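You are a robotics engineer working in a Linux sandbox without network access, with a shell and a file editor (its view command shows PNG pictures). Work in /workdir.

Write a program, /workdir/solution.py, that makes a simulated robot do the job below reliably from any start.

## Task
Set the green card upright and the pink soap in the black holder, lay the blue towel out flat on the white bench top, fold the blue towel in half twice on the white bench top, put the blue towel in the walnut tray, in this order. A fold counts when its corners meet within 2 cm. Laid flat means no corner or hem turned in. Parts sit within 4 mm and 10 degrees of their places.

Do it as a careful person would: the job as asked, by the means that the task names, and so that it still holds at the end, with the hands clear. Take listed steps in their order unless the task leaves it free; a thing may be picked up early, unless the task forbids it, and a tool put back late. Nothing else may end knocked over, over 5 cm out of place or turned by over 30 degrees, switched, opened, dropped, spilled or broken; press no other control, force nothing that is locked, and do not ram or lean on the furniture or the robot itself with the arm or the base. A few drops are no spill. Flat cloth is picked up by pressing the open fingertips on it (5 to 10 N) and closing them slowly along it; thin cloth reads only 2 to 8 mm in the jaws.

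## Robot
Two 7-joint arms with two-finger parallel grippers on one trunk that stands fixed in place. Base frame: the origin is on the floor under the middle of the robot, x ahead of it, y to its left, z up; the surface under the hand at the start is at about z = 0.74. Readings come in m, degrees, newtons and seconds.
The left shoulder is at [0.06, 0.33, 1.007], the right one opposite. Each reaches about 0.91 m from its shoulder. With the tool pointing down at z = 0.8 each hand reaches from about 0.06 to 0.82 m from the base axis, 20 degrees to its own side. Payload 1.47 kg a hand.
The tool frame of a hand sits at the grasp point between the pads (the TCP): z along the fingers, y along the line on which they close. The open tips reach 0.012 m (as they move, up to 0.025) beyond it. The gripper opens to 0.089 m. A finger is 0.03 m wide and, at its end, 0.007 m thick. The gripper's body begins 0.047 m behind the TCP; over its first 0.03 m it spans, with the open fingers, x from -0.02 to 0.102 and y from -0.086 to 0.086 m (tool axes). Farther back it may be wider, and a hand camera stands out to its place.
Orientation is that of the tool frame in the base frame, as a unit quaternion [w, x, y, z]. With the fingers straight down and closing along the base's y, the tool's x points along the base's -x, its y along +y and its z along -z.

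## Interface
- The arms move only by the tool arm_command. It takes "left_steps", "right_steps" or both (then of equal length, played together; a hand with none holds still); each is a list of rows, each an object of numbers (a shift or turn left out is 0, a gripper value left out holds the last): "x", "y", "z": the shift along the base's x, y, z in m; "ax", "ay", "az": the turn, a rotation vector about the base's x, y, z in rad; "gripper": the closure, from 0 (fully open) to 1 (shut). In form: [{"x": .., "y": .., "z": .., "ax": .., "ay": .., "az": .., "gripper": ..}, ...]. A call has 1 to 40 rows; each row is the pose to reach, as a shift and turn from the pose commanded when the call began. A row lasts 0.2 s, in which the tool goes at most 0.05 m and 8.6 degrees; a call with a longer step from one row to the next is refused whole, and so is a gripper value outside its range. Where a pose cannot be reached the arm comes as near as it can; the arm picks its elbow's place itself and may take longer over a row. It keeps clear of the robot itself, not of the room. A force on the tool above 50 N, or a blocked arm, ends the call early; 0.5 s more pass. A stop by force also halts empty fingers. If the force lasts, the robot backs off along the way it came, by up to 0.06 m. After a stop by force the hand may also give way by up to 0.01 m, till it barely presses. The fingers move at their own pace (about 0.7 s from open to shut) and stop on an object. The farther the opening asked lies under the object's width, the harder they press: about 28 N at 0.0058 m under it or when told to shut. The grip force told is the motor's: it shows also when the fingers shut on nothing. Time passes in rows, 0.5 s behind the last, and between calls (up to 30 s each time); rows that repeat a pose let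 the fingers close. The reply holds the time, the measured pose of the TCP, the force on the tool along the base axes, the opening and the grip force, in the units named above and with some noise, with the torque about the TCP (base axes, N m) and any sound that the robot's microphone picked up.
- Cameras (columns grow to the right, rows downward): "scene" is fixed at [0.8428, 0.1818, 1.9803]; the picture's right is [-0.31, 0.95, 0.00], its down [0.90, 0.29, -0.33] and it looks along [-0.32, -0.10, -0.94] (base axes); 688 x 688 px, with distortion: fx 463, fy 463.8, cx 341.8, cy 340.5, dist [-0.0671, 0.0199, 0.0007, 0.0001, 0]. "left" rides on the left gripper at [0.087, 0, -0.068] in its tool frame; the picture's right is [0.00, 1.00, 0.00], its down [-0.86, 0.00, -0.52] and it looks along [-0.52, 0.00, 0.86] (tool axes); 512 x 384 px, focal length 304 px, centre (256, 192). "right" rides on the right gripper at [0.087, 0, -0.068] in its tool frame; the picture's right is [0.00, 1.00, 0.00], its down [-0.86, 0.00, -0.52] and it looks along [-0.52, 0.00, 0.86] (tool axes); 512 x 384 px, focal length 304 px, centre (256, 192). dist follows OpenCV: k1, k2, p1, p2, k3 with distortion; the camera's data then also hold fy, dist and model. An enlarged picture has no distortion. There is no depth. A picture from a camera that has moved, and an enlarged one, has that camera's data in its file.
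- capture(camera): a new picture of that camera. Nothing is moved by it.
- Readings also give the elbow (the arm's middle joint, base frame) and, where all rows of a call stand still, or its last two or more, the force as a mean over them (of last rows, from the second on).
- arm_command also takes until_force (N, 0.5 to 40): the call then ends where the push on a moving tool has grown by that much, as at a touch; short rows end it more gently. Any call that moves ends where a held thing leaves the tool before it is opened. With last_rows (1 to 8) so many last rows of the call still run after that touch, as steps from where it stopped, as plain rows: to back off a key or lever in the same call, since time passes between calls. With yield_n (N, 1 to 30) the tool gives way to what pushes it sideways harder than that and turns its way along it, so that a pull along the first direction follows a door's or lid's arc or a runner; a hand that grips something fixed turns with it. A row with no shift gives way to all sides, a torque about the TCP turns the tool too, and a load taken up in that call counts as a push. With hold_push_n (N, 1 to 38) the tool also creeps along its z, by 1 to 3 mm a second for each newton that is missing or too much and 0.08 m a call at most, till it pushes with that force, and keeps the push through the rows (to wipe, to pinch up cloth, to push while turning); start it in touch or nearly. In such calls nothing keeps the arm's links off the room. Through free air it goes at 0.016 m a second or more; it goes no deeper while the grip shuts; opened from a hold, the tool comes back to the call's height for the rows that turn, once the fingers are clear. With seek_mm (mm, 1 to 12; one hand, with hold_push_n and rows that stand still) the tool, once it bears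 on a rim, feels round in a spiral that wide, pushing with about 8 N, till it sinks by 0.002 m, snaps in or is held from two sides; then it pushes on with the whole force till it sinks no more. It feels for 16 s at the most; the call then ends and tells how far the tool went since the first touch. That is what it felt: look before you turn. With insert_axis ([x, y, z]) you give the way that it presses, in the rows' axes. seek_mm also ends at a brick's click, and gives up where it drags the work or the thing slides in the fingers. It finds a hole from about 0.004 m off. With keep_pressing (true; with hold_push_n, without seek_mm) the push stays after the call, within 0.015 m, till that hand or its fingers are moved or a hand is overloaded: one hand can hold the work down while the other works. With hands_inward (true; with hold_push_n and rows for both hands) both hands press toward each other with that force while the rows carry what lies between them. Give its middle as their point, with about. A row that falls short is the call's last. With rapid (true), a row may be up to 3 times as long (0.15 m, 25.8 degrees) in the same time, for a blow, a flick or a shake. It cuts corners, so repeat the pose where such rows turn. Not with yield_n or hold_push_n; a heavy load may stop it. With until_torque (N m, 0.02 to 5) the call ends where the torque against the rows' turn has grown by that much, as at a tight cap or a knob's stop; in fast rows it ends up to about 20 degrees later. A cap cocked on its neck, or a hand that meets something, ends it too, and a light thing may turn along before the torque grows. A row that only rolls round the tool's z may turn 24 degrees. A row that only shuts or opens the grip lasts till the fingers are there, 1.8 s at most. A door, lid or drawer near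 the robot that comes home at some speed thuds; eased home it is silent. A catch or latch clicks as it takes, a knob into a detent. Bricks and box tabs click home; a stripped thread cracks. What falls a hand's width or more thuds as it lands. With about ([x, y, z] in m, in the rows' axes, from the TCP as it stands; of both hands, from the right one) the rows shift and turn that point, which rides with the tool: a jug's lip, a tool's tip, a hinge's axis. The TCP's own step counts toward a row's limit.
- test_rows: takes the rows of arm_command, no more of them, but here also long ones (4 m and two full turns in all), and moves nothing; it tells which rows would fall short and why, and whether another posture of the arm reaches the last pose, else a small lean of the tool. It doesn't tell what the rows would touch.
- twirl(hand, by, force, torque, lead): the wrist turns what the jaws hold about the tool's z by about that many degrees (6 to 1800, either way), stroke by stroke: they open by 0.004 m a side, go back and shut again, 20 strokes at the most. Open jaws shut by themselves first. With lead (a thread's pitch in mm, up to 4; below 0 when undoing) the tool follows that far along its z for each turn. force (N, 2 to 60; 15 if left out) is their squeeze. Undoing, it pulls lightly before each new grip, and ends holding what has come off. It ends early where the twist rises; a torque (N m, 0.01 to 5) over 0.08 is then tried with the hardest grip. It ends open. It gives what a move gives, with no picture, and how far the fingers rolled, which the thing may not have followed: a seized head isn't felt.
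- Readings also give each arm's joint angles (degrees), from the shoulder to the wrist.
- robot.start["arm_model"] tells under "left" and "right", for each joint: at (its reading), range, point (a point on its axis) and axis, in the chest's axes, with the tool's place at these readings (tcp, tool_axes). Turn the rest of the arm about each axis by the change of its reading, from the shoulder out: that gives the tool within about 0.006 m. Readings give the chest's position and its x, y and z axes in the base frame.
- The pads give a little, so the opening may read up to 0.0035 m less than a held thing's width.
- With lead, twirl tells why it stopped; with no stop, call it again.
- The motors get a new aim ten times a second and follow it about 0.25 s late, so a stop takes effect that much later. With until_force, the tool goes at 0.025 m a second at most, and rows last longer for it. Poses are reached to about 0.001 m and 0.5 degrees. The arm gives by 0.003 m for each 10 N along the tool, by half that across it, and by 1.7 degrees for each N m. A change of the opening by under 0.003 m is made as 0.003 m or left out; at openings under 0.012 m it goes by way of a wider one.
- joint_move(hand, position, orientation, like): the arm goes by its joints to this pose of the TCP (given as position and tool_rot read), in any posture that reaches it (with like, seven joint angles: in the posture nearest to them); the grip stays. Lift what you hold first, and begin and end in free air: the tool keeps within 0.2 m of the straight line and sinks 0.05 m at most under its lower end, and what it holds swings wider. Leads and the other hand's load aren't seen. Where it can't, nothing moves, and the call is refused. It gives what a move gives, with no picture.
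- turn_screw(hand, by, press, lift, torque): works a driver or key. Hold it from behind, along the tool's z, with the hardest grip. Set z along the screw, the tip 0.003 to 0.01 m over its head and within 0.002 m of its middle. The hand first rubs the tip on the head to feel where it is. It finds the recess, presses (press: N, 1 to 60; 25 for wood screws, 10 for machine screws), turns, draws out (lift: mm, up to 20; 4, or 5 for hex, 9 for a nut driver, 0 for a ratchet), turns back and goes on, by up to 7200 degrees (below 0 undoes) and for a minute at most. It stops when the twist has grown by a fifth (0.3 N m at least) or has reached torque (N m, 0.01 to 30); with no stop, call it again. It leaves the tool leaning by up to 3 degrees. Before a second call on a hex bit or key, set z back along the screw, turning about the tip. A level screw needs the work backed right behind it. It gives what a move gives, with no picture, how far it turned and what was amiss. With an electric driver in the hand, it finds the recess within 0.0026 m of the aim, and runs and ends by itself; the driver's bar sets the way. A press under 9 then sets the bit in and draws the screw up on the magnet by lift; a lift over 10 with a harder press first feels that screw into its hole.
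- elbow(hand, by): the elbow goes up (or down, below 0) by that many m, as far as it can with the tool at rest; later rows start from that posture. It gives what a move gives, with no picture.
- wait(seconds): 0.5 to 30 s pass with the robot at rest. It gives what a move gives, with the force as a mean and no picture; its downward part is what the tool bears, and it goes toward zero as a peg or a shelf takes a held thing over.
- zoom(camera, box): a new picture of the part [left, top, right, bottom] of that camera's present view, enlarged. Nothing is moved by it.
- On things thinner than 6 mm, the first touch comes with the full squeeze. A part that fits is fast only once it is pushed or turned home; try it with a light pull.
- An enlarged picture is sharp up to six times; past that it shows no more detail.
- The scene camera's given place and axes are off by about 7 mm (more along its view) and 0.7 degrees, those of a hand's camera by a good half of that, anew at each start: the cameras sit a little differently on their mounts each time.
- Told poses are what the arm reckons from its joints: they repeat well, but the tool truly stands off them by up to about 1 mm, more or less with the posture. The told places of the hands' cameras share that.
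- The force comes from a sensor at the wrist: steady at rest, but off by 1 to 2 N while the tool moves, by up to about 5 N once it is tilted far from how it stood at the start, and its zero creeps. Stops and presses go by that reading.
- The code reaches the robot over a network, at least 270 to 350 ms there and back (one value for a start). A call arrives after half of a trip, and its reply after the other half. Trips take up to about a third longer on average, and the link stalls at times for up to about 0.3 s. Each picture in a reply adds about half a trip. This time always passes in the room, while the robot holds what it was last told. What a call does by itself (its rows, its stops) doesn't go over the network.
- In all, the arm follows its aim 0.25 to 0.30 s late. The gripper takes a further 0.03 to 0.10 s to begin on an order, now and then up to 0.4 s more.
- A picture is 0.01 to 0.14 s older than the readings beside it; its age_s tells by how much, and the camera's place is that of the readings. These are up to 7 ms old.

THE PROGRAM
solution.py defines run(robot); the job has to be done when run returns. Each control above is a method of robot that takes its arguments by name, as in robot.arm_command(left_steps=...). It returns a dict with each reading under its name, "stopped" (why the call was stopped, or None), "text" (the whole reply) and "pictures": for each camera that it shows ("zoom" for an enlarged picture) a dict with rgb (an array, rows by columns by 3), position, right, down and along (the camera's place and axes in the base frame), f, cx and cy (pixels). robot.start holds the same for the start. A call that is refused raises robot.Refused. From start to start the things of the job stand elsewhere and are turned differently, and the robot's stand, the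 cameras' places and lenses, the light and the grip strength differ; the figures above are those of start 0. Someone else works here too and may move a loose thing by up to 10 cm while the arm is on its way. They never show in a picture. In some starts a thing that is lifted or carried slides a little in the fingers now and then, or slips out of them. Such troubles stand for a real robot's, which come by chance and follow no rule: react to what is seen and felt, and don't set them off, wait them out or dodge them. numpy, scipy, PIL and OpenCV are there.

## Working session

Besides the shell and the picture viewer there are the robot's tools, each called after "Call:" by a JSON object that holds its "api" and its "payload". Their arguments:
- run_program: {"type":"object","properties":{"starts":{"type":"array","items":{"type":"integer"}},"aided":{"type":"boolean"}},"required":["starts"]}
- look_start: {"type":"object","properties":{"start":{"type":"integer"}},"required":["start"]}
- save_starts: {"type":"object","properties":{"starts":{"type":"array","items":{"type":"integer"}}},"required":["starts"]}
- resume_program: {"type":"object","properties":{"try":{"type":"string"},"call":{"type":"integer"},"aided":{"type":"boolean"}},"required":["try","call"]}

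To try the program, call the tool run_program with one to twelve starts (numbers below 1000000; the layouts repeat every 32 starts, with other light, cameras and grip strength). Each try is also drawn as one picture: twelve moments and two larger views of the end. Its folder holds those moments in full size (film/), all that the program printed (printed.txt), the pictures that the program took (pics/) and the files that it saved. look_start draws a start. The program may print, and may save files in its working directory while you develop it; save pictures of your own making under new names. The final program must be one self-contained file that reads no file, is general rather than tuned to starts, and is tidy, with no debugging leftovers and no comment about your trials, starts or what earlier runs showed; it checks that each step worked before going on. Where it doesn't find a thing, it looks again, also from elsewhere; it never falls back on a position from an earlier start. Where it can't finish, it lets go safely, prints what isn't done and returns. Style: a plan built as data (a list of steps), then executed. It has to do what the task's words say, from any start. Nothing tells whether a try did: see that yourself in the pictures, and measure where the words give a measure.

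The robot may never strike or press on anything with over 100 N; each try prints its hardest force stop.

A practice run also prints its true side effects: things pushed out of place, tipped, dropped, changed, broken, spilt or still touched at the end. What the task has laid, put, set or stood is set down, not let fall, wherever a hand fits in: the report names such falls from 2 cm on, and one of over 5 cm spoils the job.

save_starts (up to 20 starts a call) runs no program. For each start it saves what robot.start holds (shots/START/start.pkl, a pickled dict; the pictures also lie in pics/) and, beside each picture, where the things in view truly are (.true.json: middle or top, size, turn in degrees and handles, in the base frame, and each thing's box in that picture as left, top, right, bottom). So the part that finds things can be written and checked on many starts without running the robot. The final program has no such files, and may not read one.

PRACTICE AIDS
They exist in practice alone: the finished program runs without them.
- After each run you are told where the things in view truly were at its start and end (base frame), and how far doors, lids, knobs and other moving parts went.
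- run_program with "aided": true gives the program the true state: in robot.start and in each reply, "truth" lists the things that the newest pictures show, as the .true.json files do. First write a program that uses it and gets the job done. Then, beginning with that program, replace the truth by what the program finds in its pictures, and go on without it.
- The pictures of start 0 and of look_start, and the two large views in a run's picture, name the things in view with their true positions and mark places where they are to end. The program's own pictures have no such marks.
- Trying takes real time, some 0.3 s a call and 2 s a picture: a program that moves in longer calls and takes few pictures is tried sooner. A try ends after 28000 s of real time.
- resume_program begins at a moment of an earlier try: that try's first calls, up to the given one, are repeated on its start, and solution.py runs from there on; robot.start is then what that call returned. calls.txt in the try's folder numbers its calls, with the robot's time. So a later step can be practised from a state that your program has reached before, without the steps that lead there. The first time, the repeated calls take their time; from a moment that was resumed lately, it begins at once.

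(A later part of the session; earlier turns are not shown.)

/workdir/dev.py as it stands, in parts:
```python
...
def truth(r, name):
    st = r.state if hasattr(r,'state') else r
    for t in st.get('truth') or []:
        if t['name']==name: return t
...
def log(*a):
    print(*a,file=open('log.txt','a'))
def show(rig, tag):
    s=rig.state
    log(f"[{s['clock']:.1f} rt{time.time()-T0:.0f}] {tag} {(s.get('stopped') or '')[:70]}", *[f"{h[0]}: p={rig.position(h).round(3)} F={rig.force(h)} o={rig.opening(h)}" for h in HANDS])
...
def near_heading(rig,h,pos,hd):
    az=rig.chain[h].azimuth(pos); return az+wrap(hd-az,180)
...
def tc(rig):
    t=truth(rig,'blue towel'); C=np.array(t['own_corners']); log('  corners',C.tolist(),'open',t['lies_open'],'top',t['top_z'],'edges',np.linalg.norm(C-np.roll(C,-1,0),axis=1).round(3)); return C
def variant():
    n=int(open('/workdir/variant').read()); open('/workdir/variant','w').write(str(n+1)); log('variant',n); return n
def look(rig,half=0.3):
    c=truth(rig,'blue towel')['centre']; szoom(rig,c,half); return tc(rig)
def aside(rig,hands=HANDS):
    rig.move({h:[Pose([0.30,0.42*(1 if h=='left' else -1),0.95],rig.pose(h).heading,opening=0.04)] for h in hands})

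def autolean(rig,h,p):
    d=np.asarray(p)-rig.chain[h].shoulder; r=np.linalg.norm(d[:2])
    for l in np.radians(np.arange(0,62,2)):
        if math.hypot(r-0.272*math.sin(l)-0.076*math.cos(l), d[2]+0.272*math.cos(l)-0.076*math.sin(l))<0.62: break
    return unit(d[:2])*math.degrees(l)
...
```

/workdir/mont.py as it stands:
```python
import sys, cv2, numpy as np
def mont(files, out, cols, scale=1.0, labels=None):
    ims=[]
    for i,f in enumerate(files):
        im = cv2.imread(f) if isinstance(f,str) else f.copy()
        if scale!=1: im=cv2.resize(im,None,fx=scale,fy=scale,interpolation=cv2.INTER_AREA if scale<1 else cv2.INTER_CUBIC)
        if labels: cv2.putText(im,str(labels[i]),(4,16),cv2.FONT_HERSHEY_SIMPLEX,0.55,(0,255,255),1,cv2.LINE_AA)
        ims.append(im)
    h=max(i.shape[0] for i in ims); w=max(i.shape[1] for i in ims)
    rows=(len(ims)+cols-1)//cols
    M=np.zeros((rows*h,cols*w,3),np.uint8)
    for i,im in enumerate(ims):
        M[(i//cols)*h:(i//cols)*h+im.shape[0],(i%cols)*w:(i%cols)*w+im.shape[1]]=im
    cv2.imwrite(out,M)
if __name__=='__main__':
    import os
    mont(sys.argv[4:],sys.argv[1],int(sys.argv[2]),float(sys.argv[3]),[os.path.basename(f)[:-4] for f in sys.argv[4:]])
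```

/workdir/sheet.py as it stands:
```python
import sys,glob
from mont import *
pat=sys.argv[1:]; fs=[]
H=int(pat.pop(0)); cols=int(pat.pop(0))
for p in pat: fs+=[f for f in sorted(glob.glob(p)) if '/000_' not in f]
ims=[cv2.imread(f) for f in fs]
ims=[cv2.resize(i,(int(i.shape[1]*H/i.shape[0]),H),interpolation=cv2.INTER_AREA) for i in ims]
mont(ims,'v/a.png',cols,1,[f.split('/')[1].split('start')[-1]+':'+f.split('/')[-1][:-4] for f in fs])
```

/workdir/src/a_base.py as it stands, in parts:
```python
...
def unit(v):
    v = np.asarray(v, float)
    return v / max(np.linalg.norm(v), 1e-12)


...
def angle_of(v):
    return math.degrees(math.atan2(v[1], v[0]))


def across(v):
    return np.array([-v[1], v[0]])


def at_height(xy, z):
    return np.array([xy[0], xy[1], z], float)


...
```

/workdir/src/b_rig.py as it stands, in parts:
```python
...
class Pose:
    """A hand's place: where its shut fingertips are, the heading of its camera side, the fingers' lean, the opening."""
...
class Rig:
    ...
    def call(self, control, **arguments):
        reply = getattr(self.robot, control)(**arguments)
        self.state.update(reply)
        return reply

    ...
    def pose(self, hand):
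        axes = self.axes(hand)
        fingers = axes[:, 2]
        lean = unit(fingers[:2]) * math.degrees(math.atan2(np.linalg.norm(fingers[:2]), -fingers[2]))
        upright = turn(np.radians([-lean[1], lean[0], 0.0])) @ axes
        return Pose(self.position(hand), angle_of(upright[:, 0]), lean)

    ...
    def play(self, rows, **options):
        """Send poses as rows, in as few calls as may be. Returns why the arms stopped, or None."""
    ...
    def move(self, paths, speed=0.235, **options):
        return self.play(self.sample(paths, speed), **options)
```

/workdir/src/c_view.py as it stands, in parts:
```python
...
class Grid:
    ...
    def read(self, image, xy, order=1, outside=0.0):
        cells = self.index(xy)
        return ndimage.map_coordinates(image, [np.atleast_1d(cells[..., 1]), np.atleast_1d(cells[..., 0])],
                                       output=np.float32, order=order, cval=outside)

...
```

View /workdir/v/a.png

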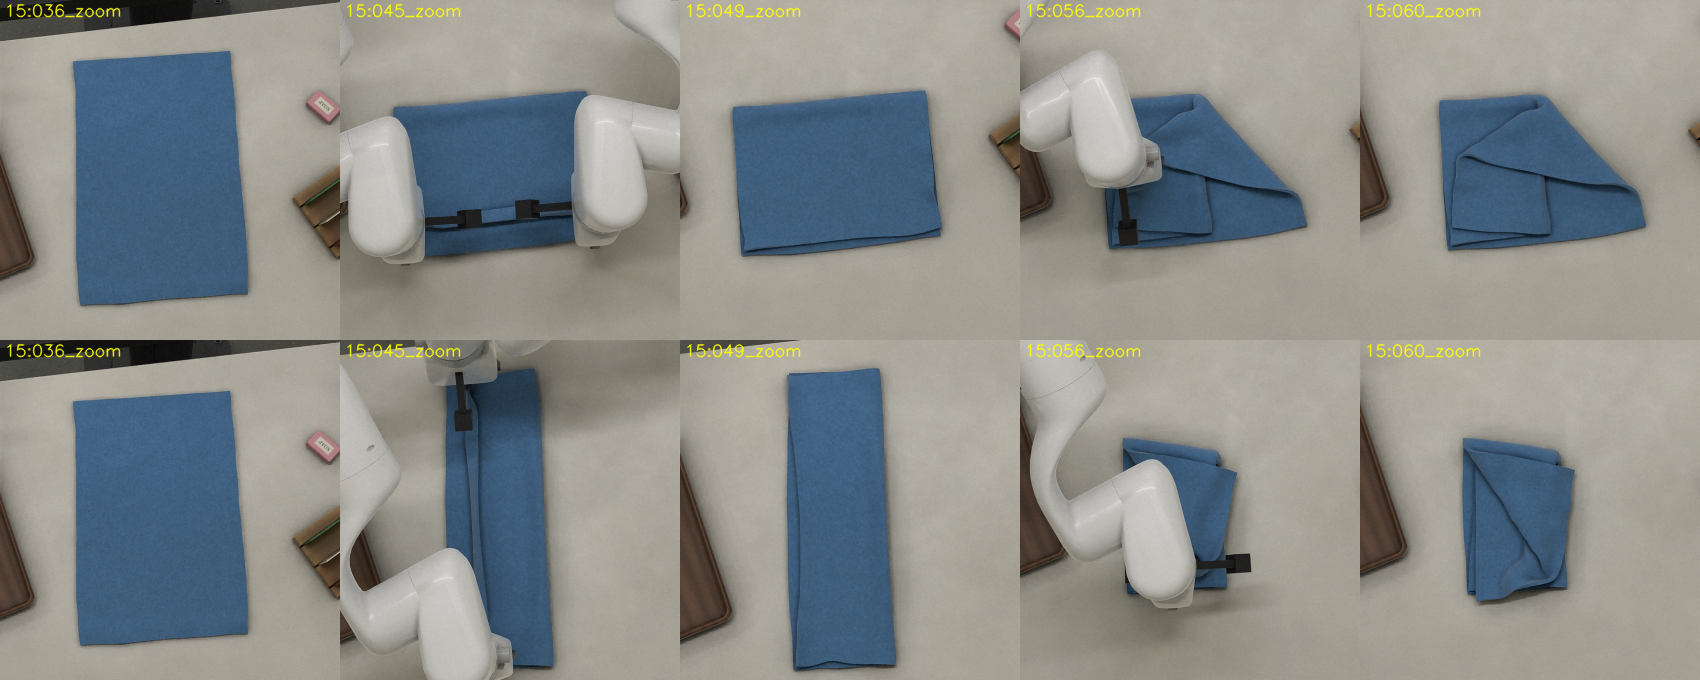

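```bash
cd /workdir && tail -12 runs/012_start15/calls.txt | tr '\n' ';'; tail -12 runs/011_start15/calls.txt | tr '\n' ';'; cat >> dev.py <<'E'
def epinch(rig,h,edge,d,force,opening,tilt,gap=0.003,z=0.752,sweep=0.0):
    p=at_height(edge+d*(opening/2-gap),z); P=Pose(p,near_heading(rig,h,p,angle_of(d)+90),d*tilt)
    rig.move({h:[P.but(z=0.81,opening=opening),P]})
    rig.play({h:[P]*4+[P.but(opening=opening*(1-s),shift=at_height(d*sweep*s,0)) for s in (0.33,0.67,1)]+[P.but(opening=0,shift=at_height(d*sweep,0))]},hold_push_n=force)
    show(rig,f'pinch F{force} o{opening} t{tilt} g{gap} s{sweep}')
    return P
E
cat > solution.py <<'E'
exec(open('/workdir/dev.py').read())
def run(robot):
    rig=Rig(robot); rig.call('capture',camera='scene'); C=tc(rig)[:,:2]
    ex=unit(C[1]-C[2]+C[0]-C[3]); ey=across(ex); h='right'
    for k,(F,o,t,g,s) in enumerate([(10,0.05,0,0.003,0),(6,0.05,10,0.003,0),(10,0.05,10,0.003,0),(10,0.04,12,0.003,0),(10,0.04,12,0.005,0.012),(10,0.06,0,-0.012,0),(10,0.06,10,0.012,0),(10,0.07,0,0.003,0)]):
        C=np.array(truth(rig,'blue towel')['own_corners'])[:,:2]
        if k%2: e=min(C[2]@ex,C[3]@ex)*ex+ey*(C[3]@ey+0.05); d=ex
        else: e=ex*(C[3]@ex+0.12+0.03*k)+ey*(C[3]@ey*0.5+C[0]@ey*0.5); d=ey
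        P=epinch(rig,h,e,d,F,o,t,g,sweep=s)
        P=rig.pose(h)
        rig.move({h:[P.but(z=0.775)]*2}); show(rig,'   up')
        rig.call('capture',camera=h)
        rig.move({h:[P.but(z=0.752),P.but(z=0.752,opening=0.05),P.but(z=0.82)]})
        rig.call('capture',camera=h); tc(rig)
E
```

```text
30 74.9 s zoom;31 78.6 s arm_command;32 83.0 s arm_command;33 83.4 s zoom;34 87.3 s arm_command;35 89.3 s arm_command;36 92.4 s arm_command;37 98.2 s arm_command;38 98.6 s zoom;39 101.7 s arm_command;40 105.6 s arm_command;41 106.0 s zoom;30 74.9 s zoom;31 77.7 s arm_command;32 81.4 s arm_command;33 81.7 s zoom;34 86.1 s arm_command;35 87.6 s arm_command;36 94.6 s arm_command;37 98.7 s arm_command;38 99.0 s zoom;39 101.3 s arm_command;40 104.7 s arm_command;41 105.1 s zoom;
```

Call:
{"api": "resume_program", "payload": {"try": "012_start15", "call": 33, "aided": true}}

```text
start 15: the program ran to its end; ended at 185 s after 49 calls; force stops 0; side effects: none; picture: runs/013_start15/film.png
truly, at the start (base frame, m): black holder middle [0.345, 0.397, 0.755], turned 141.0 degrees; green card middle [0.589, 0.218, 0.783], turned -63.0 degrees; pink soap middle [0.436, 0.248, 0.749], turned -141.0 degrees; blue towel middle [0.459, -0.059, 0.758], its own corners [[0.389, -0.075, 0.743], [0.501, -0.161, 0.743], [0.582, 0.084, 0.744], [0.327, -0.037, 0.751]], 34% lying open; white bench top top [0.579, -0.05, 0.74], turned -90.0 degrees; tray top [0.525, -0.443, 0.745], turned -76.0 degrees; cream card middle [0.626, 0.237, 0.783], turned -63.0 degrees; oak card rack middle [0.626, 0.237, 0.751], turned -63.0 degrees; red card middle [0.664, 0.256, 0.783], turned -63.0 degrees
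truly, at the end (base frame, m): black holder middle [0.345, 0.397, 0.755], turned 141.0 degrees; green card middle [0.589, 0.218, 0.783], turned -63.0 degrees; pink soap middle [0.436, 0.248, 0.749], turned -141.0 degrees; blue towel middle [0.462, -0.158, 0.746], its own corners [[0.669, -0.253, 0.743], [0.67, -0.249, 0.757], [0.238, -0.198, 0.748], [0.246, -0.208, 0.743]], 51% lying open; white bench top top [0.579, -0.05, 0.74], turned -90.0 degrees; tray top [0.525, -0.443, 0.745], turned -76.0 degrees; walnut tray middle [0.525, -0.443, 0.752], turned -76.0 degrees; cream card middle [0.626, 0.237, 0.783], turned -63.0 degrees; oak card rack middle [0.626, 0.237, 0.751], turned -63.0 degrees; red card middle [0.664, 0.256, 0.783], turned -63.0 degrees
```

```bash
cd /workdir; for d in $(ls -d runs/* | tail -1); do echo $d; sed 's/l: .* r:/r:/' $d/log.txt | cut -c1-150; done; python3 sheet.py 240 6 'runs/013*/pics/*right.png'
```

```text
runs/013_start15
  corners [[0.73, -0.22, 0.743], [0.725, -0.213, 0.761], [0.292, -0.188, 0.753], [0.286, -0.185, 0.744]] open 0.51 top 0.761 edges [0.02  0.434 0.011 
[90.4 rt51] pinch F10 o0.05 t0 g0.003 s0  r: p=[ 0.411 -0.171  0.746] F=[ 0.1  0.8 10.9] o=0.0132
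[92.5 rt57]    up  r: p=[ 0.407 -0.173  0.77 ] F=[-0.1  0.2 -0.2] o=0.0132
  corners [[0.726, -0.221, 0.743], [0.722, -0.215, 0.761], [0.297, -0.203, 0.752], [0.293, -0.201, 0.745]] open 0.5 top 0.761 edges [0.019 0.425 0.008
[104.3 rt85] pinch F6 o0.05 t10 g0.003 s0  r: p=[ 0.322 -0.152  0.746] F=[ 0.9 -0.5  5.6] o=0.0099
[105.5 rt90]    up  r: p=[ 0.32  -0.153  0.772] F=[-0.1 -0.1  0.1] o=0.0097
  corners [[0.721, -0.22, 0.743], [0.717, -0.214, 0.76], [0.283, -0.202, 0.749], [0.281, -0.201, 0.743]] open 0.51 top 0.76 edges [0.018 0.434 0.006 0
[120.6 rt128] pinch F10 o0.05 t10 g0.003 s0  r: p=[ 0.466 -0.183  0.744] F=[0.  0.9 8.9] o=0.0084
[121.9 rt132]    up  r: p=[ 0.462 -0.184  0.77 ] F=[-0.1  0.3 -0.1] o=0.0076
  corners [[0.715, -0.223, 0.743], [0.71, -0.217, 0.76], [0.287, -0.21, 0.749], [0.287, -0.212, 0.743]] open 0.5 top 0.763 edges [0.019 0.423 0.006 0.
[132.3 rt156] pinch F10 o0.04 t12 g0.003 s0  r: p=[ 0.312 -0.162  0.746] F=[1.1 0.9 6.9] o=0.0097
[133.7 rt160]    up  r: p=[ 0.31  -0.164  0.771] F=[0.  0.1 0.1] o=0.0097
  corners [[0.715, -0.223, 0.743], [0.71, -0.217, 0.76], [0.276, -0.208, 0.749], [0.277, -0.209, 0.743]] open 0.51 top 0.76 edges [0.019 0.434 0.006 0
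[143.2 rt180] pinch F10 o0.04 t12 g0.005 s0.012  r: p=[ 0.522 -0.188  0.745] F=[-1.3 -2.2 10.2] o=0.008
[144.5 rt183]    up  r: p=[ 0.519 -0.187  0.769] F=[-0.1  0.   0. ] o=0.0048
  corners [[0.7, -0.232, 0.743], [0.7, -0.227, 0.759], [0.28, -0.211, 0.749], [0.28, -0.212, 0.744]] open 0.5 top 0.763 edges [0.017 0.42  0.005 0.42 
[155.2 rt205] pinch F10 o0.06 t0 g-0.012 s0  r: p=[ 0.327 -0.164  0.746] F=[-1.4  0.6 10.4] o=0.0132
[156.5 rt209]    up  r: p=[ 0.325 -0.165  0.771] F=[ 0.  -0.3 -0.2] o=0.0127
  corners [[0.699, -0.231, 0.743], [0.696, -0.226, 0.758], [0.258, -0.204, 0.751], [0.264, -0.209, 0.744]] open 0.51 top 0.759 edges [0.016 0.439 0.01
[167.3 rt230] pinch F10 o0.06 t10 g0.012 s0  r: p=[ 0.567 -0.202  0.744] F=[-0.1  2.5 10.4] o=0.0148
[168.5 rt234]    up  r: p=[ 0.564 -0.205  0.767] F=[-0.2 -0.3  0. ] o=0.0148
  corners [[0.677, -0.257, 0.743], [0.68, -0.254, 0.756], [0.258, -0.204, 0.751], [0.264, -0.209, 0.744]] open 0.5 top 0.765 edges [0.014 0.425 0.01  
[180.2 rt260] pinch F10 o0.07 t0 g0.003 s0  r: p=[ 0.297 -0.158  0.746] F=[ 0.7  0.9 10.8] o=0.0148
[182.0 rt264]    up  r: p=[ 0.293 -0.161  0.77 ] F=[ 0.2  0.1 -0.3] o=0.0092
  corners [[0.669, -0.253, 0.743], [0.67, -0.249, 0.757], [0.238, -0.198, 0.748], [0.246, -0.208, 0.743]] open 0.51 top 0.76 edges [0.015 0.435 0.014 
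```

View /workdir/v/a.png

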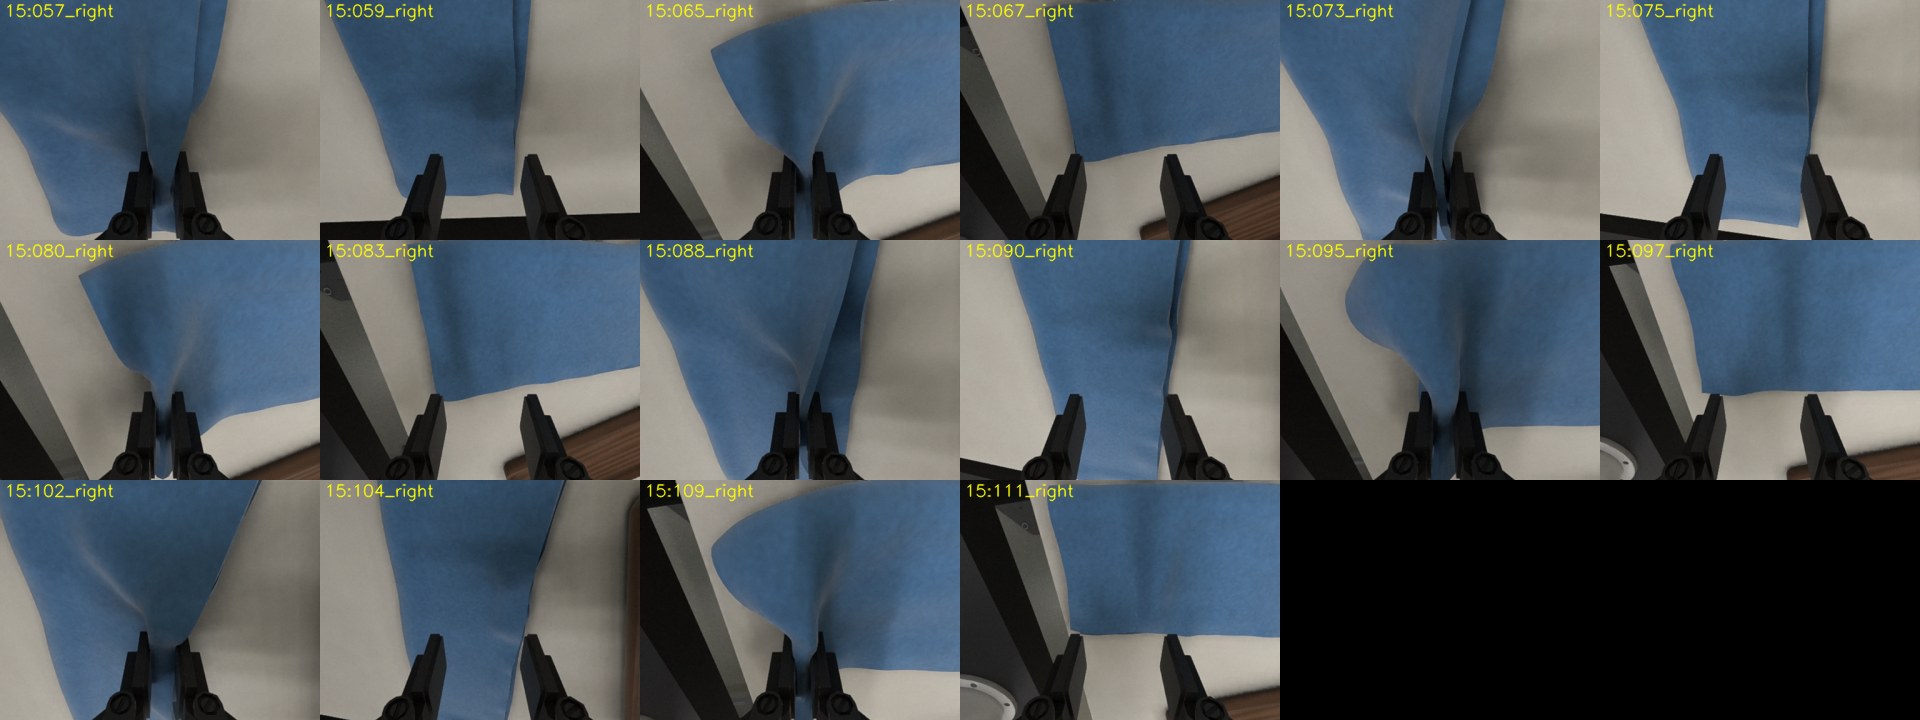

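```bash
cd /workdir && cat >> dev.py <<'E'
def fold2(rig,h,src,dst,mode,opening=0.05,F=10,short=0.06,peak=0.45,zend=0.775,endlean=0,inset=None):
    d=unit(dst-src)
    p=at_height(src+d*(inset if inset is not None else opening/2+0.002 if mode=='A' else 0.018),0.752)
    P=Pose(p,near_heading(rig,h,p,angle_of(d)+(90 if mode=='A' else 0)))
    rig.move({h:[P.but(z=0.83,opening=opening),P]})
    rig.play({h:[P]*4+[P.but(opening=opening*s) for s in (0.5,0)]},hold_push_n=F); show(rig,'pinched')
    a=p[:2]; b=dst-d*short; L=np.linalg.norm(b-a)
    ts=np.linspace(0,np.pi,9)[1:]
    pts=[at_height(a+(b-a)*(0.5*(1-np.cos(t))/2+0.5*t/np.pi),0.748+(zend-0.748)*t/np.pi+peak*L*np.sin(t)) for t in ts]
    rig.move({h:[P.but(position=q,lean=autolean(rig,h,q)-d*endlean*t/np.pi) for q,t in zip(pts,ts)]},speed=0.15); show(rig,'over'); rig.call('capture',camera=h); tc(rig)
    Q=rig.pose(h)
    rig.move({h:[Q.but(opening=0.06),Q.but(z=0.88,lean=autolean(rig,h,Q.but(z=0.88).position))]},speed=0.2)
    aside(rig,[h])
E
echo 0 > variant
cat > solution.py <<'E'
exec(open('/workdir/dev.py').read())
def run(robot):
    rig=Rig(robot); rig.call('capture',camera='scene'); C=tc(rig)[:,:2]
    v=variant(); mode='AB'[v%2]
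    if v<2:
        ex=unit(C[1]-C[2]+C[0]-C[3]); ey=across(ex)
        a=(C[3]+C[2])/2+ey*0.055; b=(C[0]+C[1])/2+ey*0.055
    else:
        ey=unit(C[1]+C[2]-C[0]-C[3]); ex=-across(ey)
        a=(C[1]+C[2])/2-ex*0.09; b=(C[0]+C[3])/2-ex*0.09
    fold2(rig,'right',a,b,mode,short=0.055 if mode=='A' else 0.035,peak=0.4)
    C=look(rig,0.18); log('spread',np.linalg.norm(C[:,None,:2]-C[None,:,:2],axis=2).max())
E
```

```text
(no output)
```

Call:
{"api": "resume_program", "payload": {"try": "012_start15", "call": 33, "aided": true}}

```text
start 15: the program ran to its end; ended at 103 s after 9 calls; force stops 0; side effects: none; picture: runs/014_start15/film.png
truly, at the start (base frame, m): black holder middle [0.345, 0.397, 0.755], turned 141.0 degrees; green card middle [0.589, 0.218, 0.783], turned -63.0 degrees; pink soap middle [0.436, 0.248, 0.749], turned -141.0 degrees; blue towel middle [0.459, -0.059, 0.758], its own corners [[0.389, -0.075, 0.743], [0.501, -0.161, 0.743], [0.582, 0.084, 0.744], [0.327, -0.037, 0.751]], 34% lying open; white bench top top [0.579, -0.05, 0.74], turned -90.0 degrees; tray top [0.525, -0.443, 0.745], turned -76.0 degrees; cream card middle [0.626, 0.237, 0.783], turned -63.0 degrees; oak card rack middle [0.626, 0.237, 0.751], turned -63.0 degrees; red card middle [0.664, 0.256, 0.783], turned -63.0 degrees
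truly, at the end (base frame, m): black holder middle [0.345, 0.397, 0.755], turned 141.0 degrees; green card middle [0.589, 0.218, 0.783], turned -63.0 degrees; pink soap middle [0.436, 0.248, 0.749], turned -141.0 degrees; blue towel middle [0.619, -0.144, 0.754], its own corners [[0.713, -0.219, 0.743], [0.708, -0.216, 0.748], [0.741, -0.219, 0.752], [0.646, -0.214, 0.774]], 27% lying open; white bench top top [0.579, -0.05, 0.74], turned -90.0 degrees; tray top [0.525, -0.443, 0.745], turned -76.0 degrees; walnut tray middle [0.525, -0.443, 0.752], turned -76.0 degrees; cream card middle [0.626, 0.237, 0.783], turned -63.0 degrees; oak card rack middle [0.626, 0.237, 0.751], turned -63.0 degrees; red card middle [0.664, 0.256, 0.783], turned -63.0 degrees
```

Call:
{"api": "resume_program", "payload": {"try": "012_start15", "call": 33, "aided": true}}

```text
start 15: the program ran to its end; ended at 105 s after 9 calls; force stops 0; side effects: none; picture: runs/015_start15/film.png
truly, at the start (base frame, m): black holder middle [0.345, 0.397, 0.755], turned 141.0 degrees; green card middle [0.589, 0.218, 0.783], turned -63.0 degrees; pink soap middle [0.436, 0.248, 0.749], turned -141.0 degrees; blue towel middle [0.459, -0.059, 0.758], its own corners [[0.389, -0.075, 0.743], [0.501, -0.161, 0.743], [0.582, 0.084, 0.744], [0.327, -0.037, 0.751]], 34% lying open; white bench top top [0.579, -0.05, 0.74], turned -90.0 degrees; tray top [0.525, -0.443, 0.745], turned -76.0 degrees; cream card middle [0.626, 0.237, 0.783], turned -63.0 degrees; oak card rack middle [0.626, 0.237, 0.751], turned -63.0 degrees; red card middle [0.664, 0.256, 0.783], turned -63.0 degrees
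truly, at the end (base frame, m): black holder middle [0.345, 0.397, 0.755], turned 141.0 degrees; green card middle [0.589, 0.218, 0.783], turned -63.0 degrees; pink soap middle [0.436, 0.248, 0.749], turned -141.0 degrees; blue towel middle [0.654, -0.153, 0.756], its own corners [[0.731, -0.22, 0.743], [0.727, -0.217, 0.748], [0.747, -0.251, 0.752], [0.677, -0.222, 0.776]], 24% lying open; white bench top top [0.579, -0.05, 0.74], turned -90.0 degrees; tray top [0.525, -0.443, 0.745], turned -76.0 degrees; walnut tray middle [0.525, -0.443, 0.752], turned -76.0 degrees; cream card middle [0.626, 0.237, 0.783], turned -63.0 degrees; oak card rack middle [0.626, 0.237, 0.751], turned -63.0 degrees; red card middle [0.664, 0.256, 0.783], turned -63.0 degrees
```

Call:
{"api": "resume_program", "payload": {"try": "011_start15", "call": 33, "aided": true}}

```text
start 15: the program ran to its end; ended at 103 s after 9 calls; force stops 0; side effects: none; picture: runs/016_start15/film.png
truly, at the start (base frame, m): black holder middle [0.345, 0.397, 0.755], turned 141.0 degrees; green card middle [0.589, 0.218, 0.783], turned -63.0 degrees; pink soap middle [0.436, 0.248, 0.749], turned -141.0 degrees; blue towel middle [0.459, -0.059, 0.758], its own corners [[0.389, -0.075, 0.743], [0.501, -0.161, 0.743], [0.582, 0.084, 0.744], [0.327, -0.037, 0.751]], 34% lying open; white bench top top [0.579, -0.05, 0.74], turned -90.0 degrees; tray top [0.525, -0.443, 0.745], turned -76.0 degrees; cream card middle [0.626, 0.237, 0.783], turned -63.0 degrees; oak card rack middle [0.626, 0.237, 0.751], turned -63.0 degrees; red card middle [0.664, 0.256, 0.783], turned -63.0 degrees
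truly, at the end (base frame, m): black holder middle [0.345, 0.397, 0.755], turned 141.0 degrees; green card middle [0.589, 0.218, 0.783], turned -63.0 degrees; pink soap middle [0.436, 0.248, 0.749], turned -141.0 degrees; blue towel middle [0.627, -0.105, 0.751], its own corners [[0.723, -0.212, 0.743], [0.722, 0.084, 0.747], [0.714, -0.158, 0.762], [0.718, -0.206, 0.75]], 39% lying open; white bench top top [0.579, -0.05, 0.74], turned -90.0 degrees; tray top [0.525, -0.443, 0.745], turned -76.0 degrees; walnut tray middle [0.525, -0.443, 0.752], turned -76.0 degrees; cream card middle [0.626, 0.237, 0.783], turned -63.0 degrees; oak card rack middle [0.626, 0.237, 0.751], turned -63.0 degrees; red card middle [0.664, 0.256, 0.783], turned -63.0 degrees
```

Call:
{"api": "resume_program", "payload": {"try": "011_start15", "call": 33, "aided": true}}

```text
start 15: the program ran to its end; ended at 101 s after 9 calls; force stops 0; side effects: none; picture: runs/017_start15/film.png
truly, at the start (base frame, m): black holder middle [0.345, 0.397, 0.755], turned 141.0 degrees; green card middle [0.589, 0.218, 0.783], turned -63.0 degrees; pink soap middle [0.436, 0.248, 0.749], turned -141.0 degrees; blue towel middle [0.459, -0.059, 0.758], its own corners [[0.389, -0.075, 0.743], [0.501, -0.161, 0.743], [0.582, 0.084, 0.744], [0.327, -0.037, 0.751]], 34% lying open; white bench top top [0.579, -0.05, 0.74], turned -90.0 degrees; tray top [0.525, -0.443, 0.745], turned -76.0 degrees; cream card middle [0.626, 0.237, 0.783], turned -63.0 degrees; oak card rack middle [0.626, 0.237, 0.751], turned -63.0 degrees; red card middle [0.664, 0.256, 0.783], turned -63.0 degrees
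truly, at the end (base frame, m): black holder middle [0.345, 0.397, 0.755], turned 141.0 degrees; green card middle [0.589, 0.218, 0.783], turned -63.0 degrees; pink soap middle [0.436, 0.248, 0.749], turned -141.0 degrees; blue towel middle [0.625, -0.127, 0.752], its own corners [[0.726, -0.221, 0.743], [0.717, 0.072, 0.748], [0.691, -0.168, 0.761], [0.719, -0.215, 0.756]], 39% lying open; white bench top top [0.579, -0.05, 0.74], turned -90.0 degrees; tray top [0.525, -0.443, 0.745], turned -76.0 degrees; walnut tray middle [0.525, -0.443, 0.752], turned -76.0 degrees; cream card middle [0.626, 0.237, 0.783], turned -63.0 degrees; oak card rack middle [0.626, 0.237, 0.751], turned -63.0 degrees; red card middle [0.664, 0.256, 0.783], turned -63.0 degrees
```

```bash
cd /workdir; P=""; for d in $(ls -d runs/* | tail -4); do echo $d; sed 's/l: .* r:/r:/' $d/log.txt | cut -c1-130 | tail -5; P="$P $(ls $d/pics/*right.png | tail -1) $(ls $d/pics/*zoom.png | tail -1)"; done; python3 sheet.py 300 4 $P
```

```text
runs/014_start15
[91.3 rt15] pinched  r: p=[ 0.323 -0.132  0.747] F=[-1.6 -0.5 12.9] o=0.0092
[96.1 rt31] over  r: p=[ 0.674 -0.159  0.771] F=[ 0.  -0.4  1.6] o=0.0084
  corners [[0.715, -0.22, 0.743], [0.71, -0.216, 0.755], [0.657, -0.211, 0.785], [0.641, -0.197, 0.766]] open 0.25 top 0.797 edges
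  corners [[0.713, -0.219, 0.743], [0.708, -0.216, 0.748], [0.741, -0.219, 0.752], [0.646, -0.214, 0.774]] open 0.27 top 0.803 edg
spread 0.09513148795220222
runs/015_start15
[89.9 rt14] pinched  r: p=[ 0.314 -0.131  0.748] F=[0.7 0.2 8.5] o=0.0099
[95.6 rt33] over  r: p=[ 0.694 -0.161  0.773] F=[-1.6 -0.2  4.1] o=0.0092
  corners [[0.731, -0.219, 0.743], [0.726, -0.216, 0.751], [0.669, -0.189, 0.786], [0.664, -0.19, 0.778]] open 0.22 top 0.789 edge
  corners [[0.731, -0.22, 0.743], [0.727, -0.217, 0.748], [0.747, -0.251, 0.752], [0.677, -0.222, 0.776]] open 0.24 top 0.79 edges
spread 0.07576938695805842
runs/016_start15
[90.5 rt72] pinched  r: p=[0.636 0.045 0.746] F=[-1.6 -1.  11.5] o=0.0056
[95.4 rt85] over  r: p=[ 0.626 -0.169  0.766] F=[-0.3  0.2  0.3] o=0.0043
  corners [[0.723, -0.211, 0.743], [0.722, 0.084, 0.747], [0.706, -0.144, 0.768], [0.718, -0.206, 0.75]] open 0.39 top 0.782 edges
  corners [[0.723, -0.212, 0.743], [0.722, 0.084, 0.747], [0.714, -0.158, 0.762], [0.718, -0.206, 0.75]] open 0.39 top 0.79 edges 
spread 0.2960016891843693
runs/017_start15
[89.7 rt12] pinched  r: p=[0.637 0.054 0.746] F=[-0.5 -0.6 10.2] o=0.0052
[93.8 rt24] over  r: p=[ 0.625 -0.19   0.768] F=[-1.  -0.2  2.9] o=0.0048
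  corners [[0.725, -0.221, 0.743], [0.717, 0.072, 0.748], [0.685, -0.161, 0.762], [0.719, -0.215, 0.755]] open 0.38 top 0.784 edge
  corners [[0.726, -0.221, 0.743], [0.717, 0.072, 0.748], [0.691, -0.168, 0.761], [0.719, -0.215, 0.756]] open 0.39 top 0.801 edge
spread 0.2931381926668717
```

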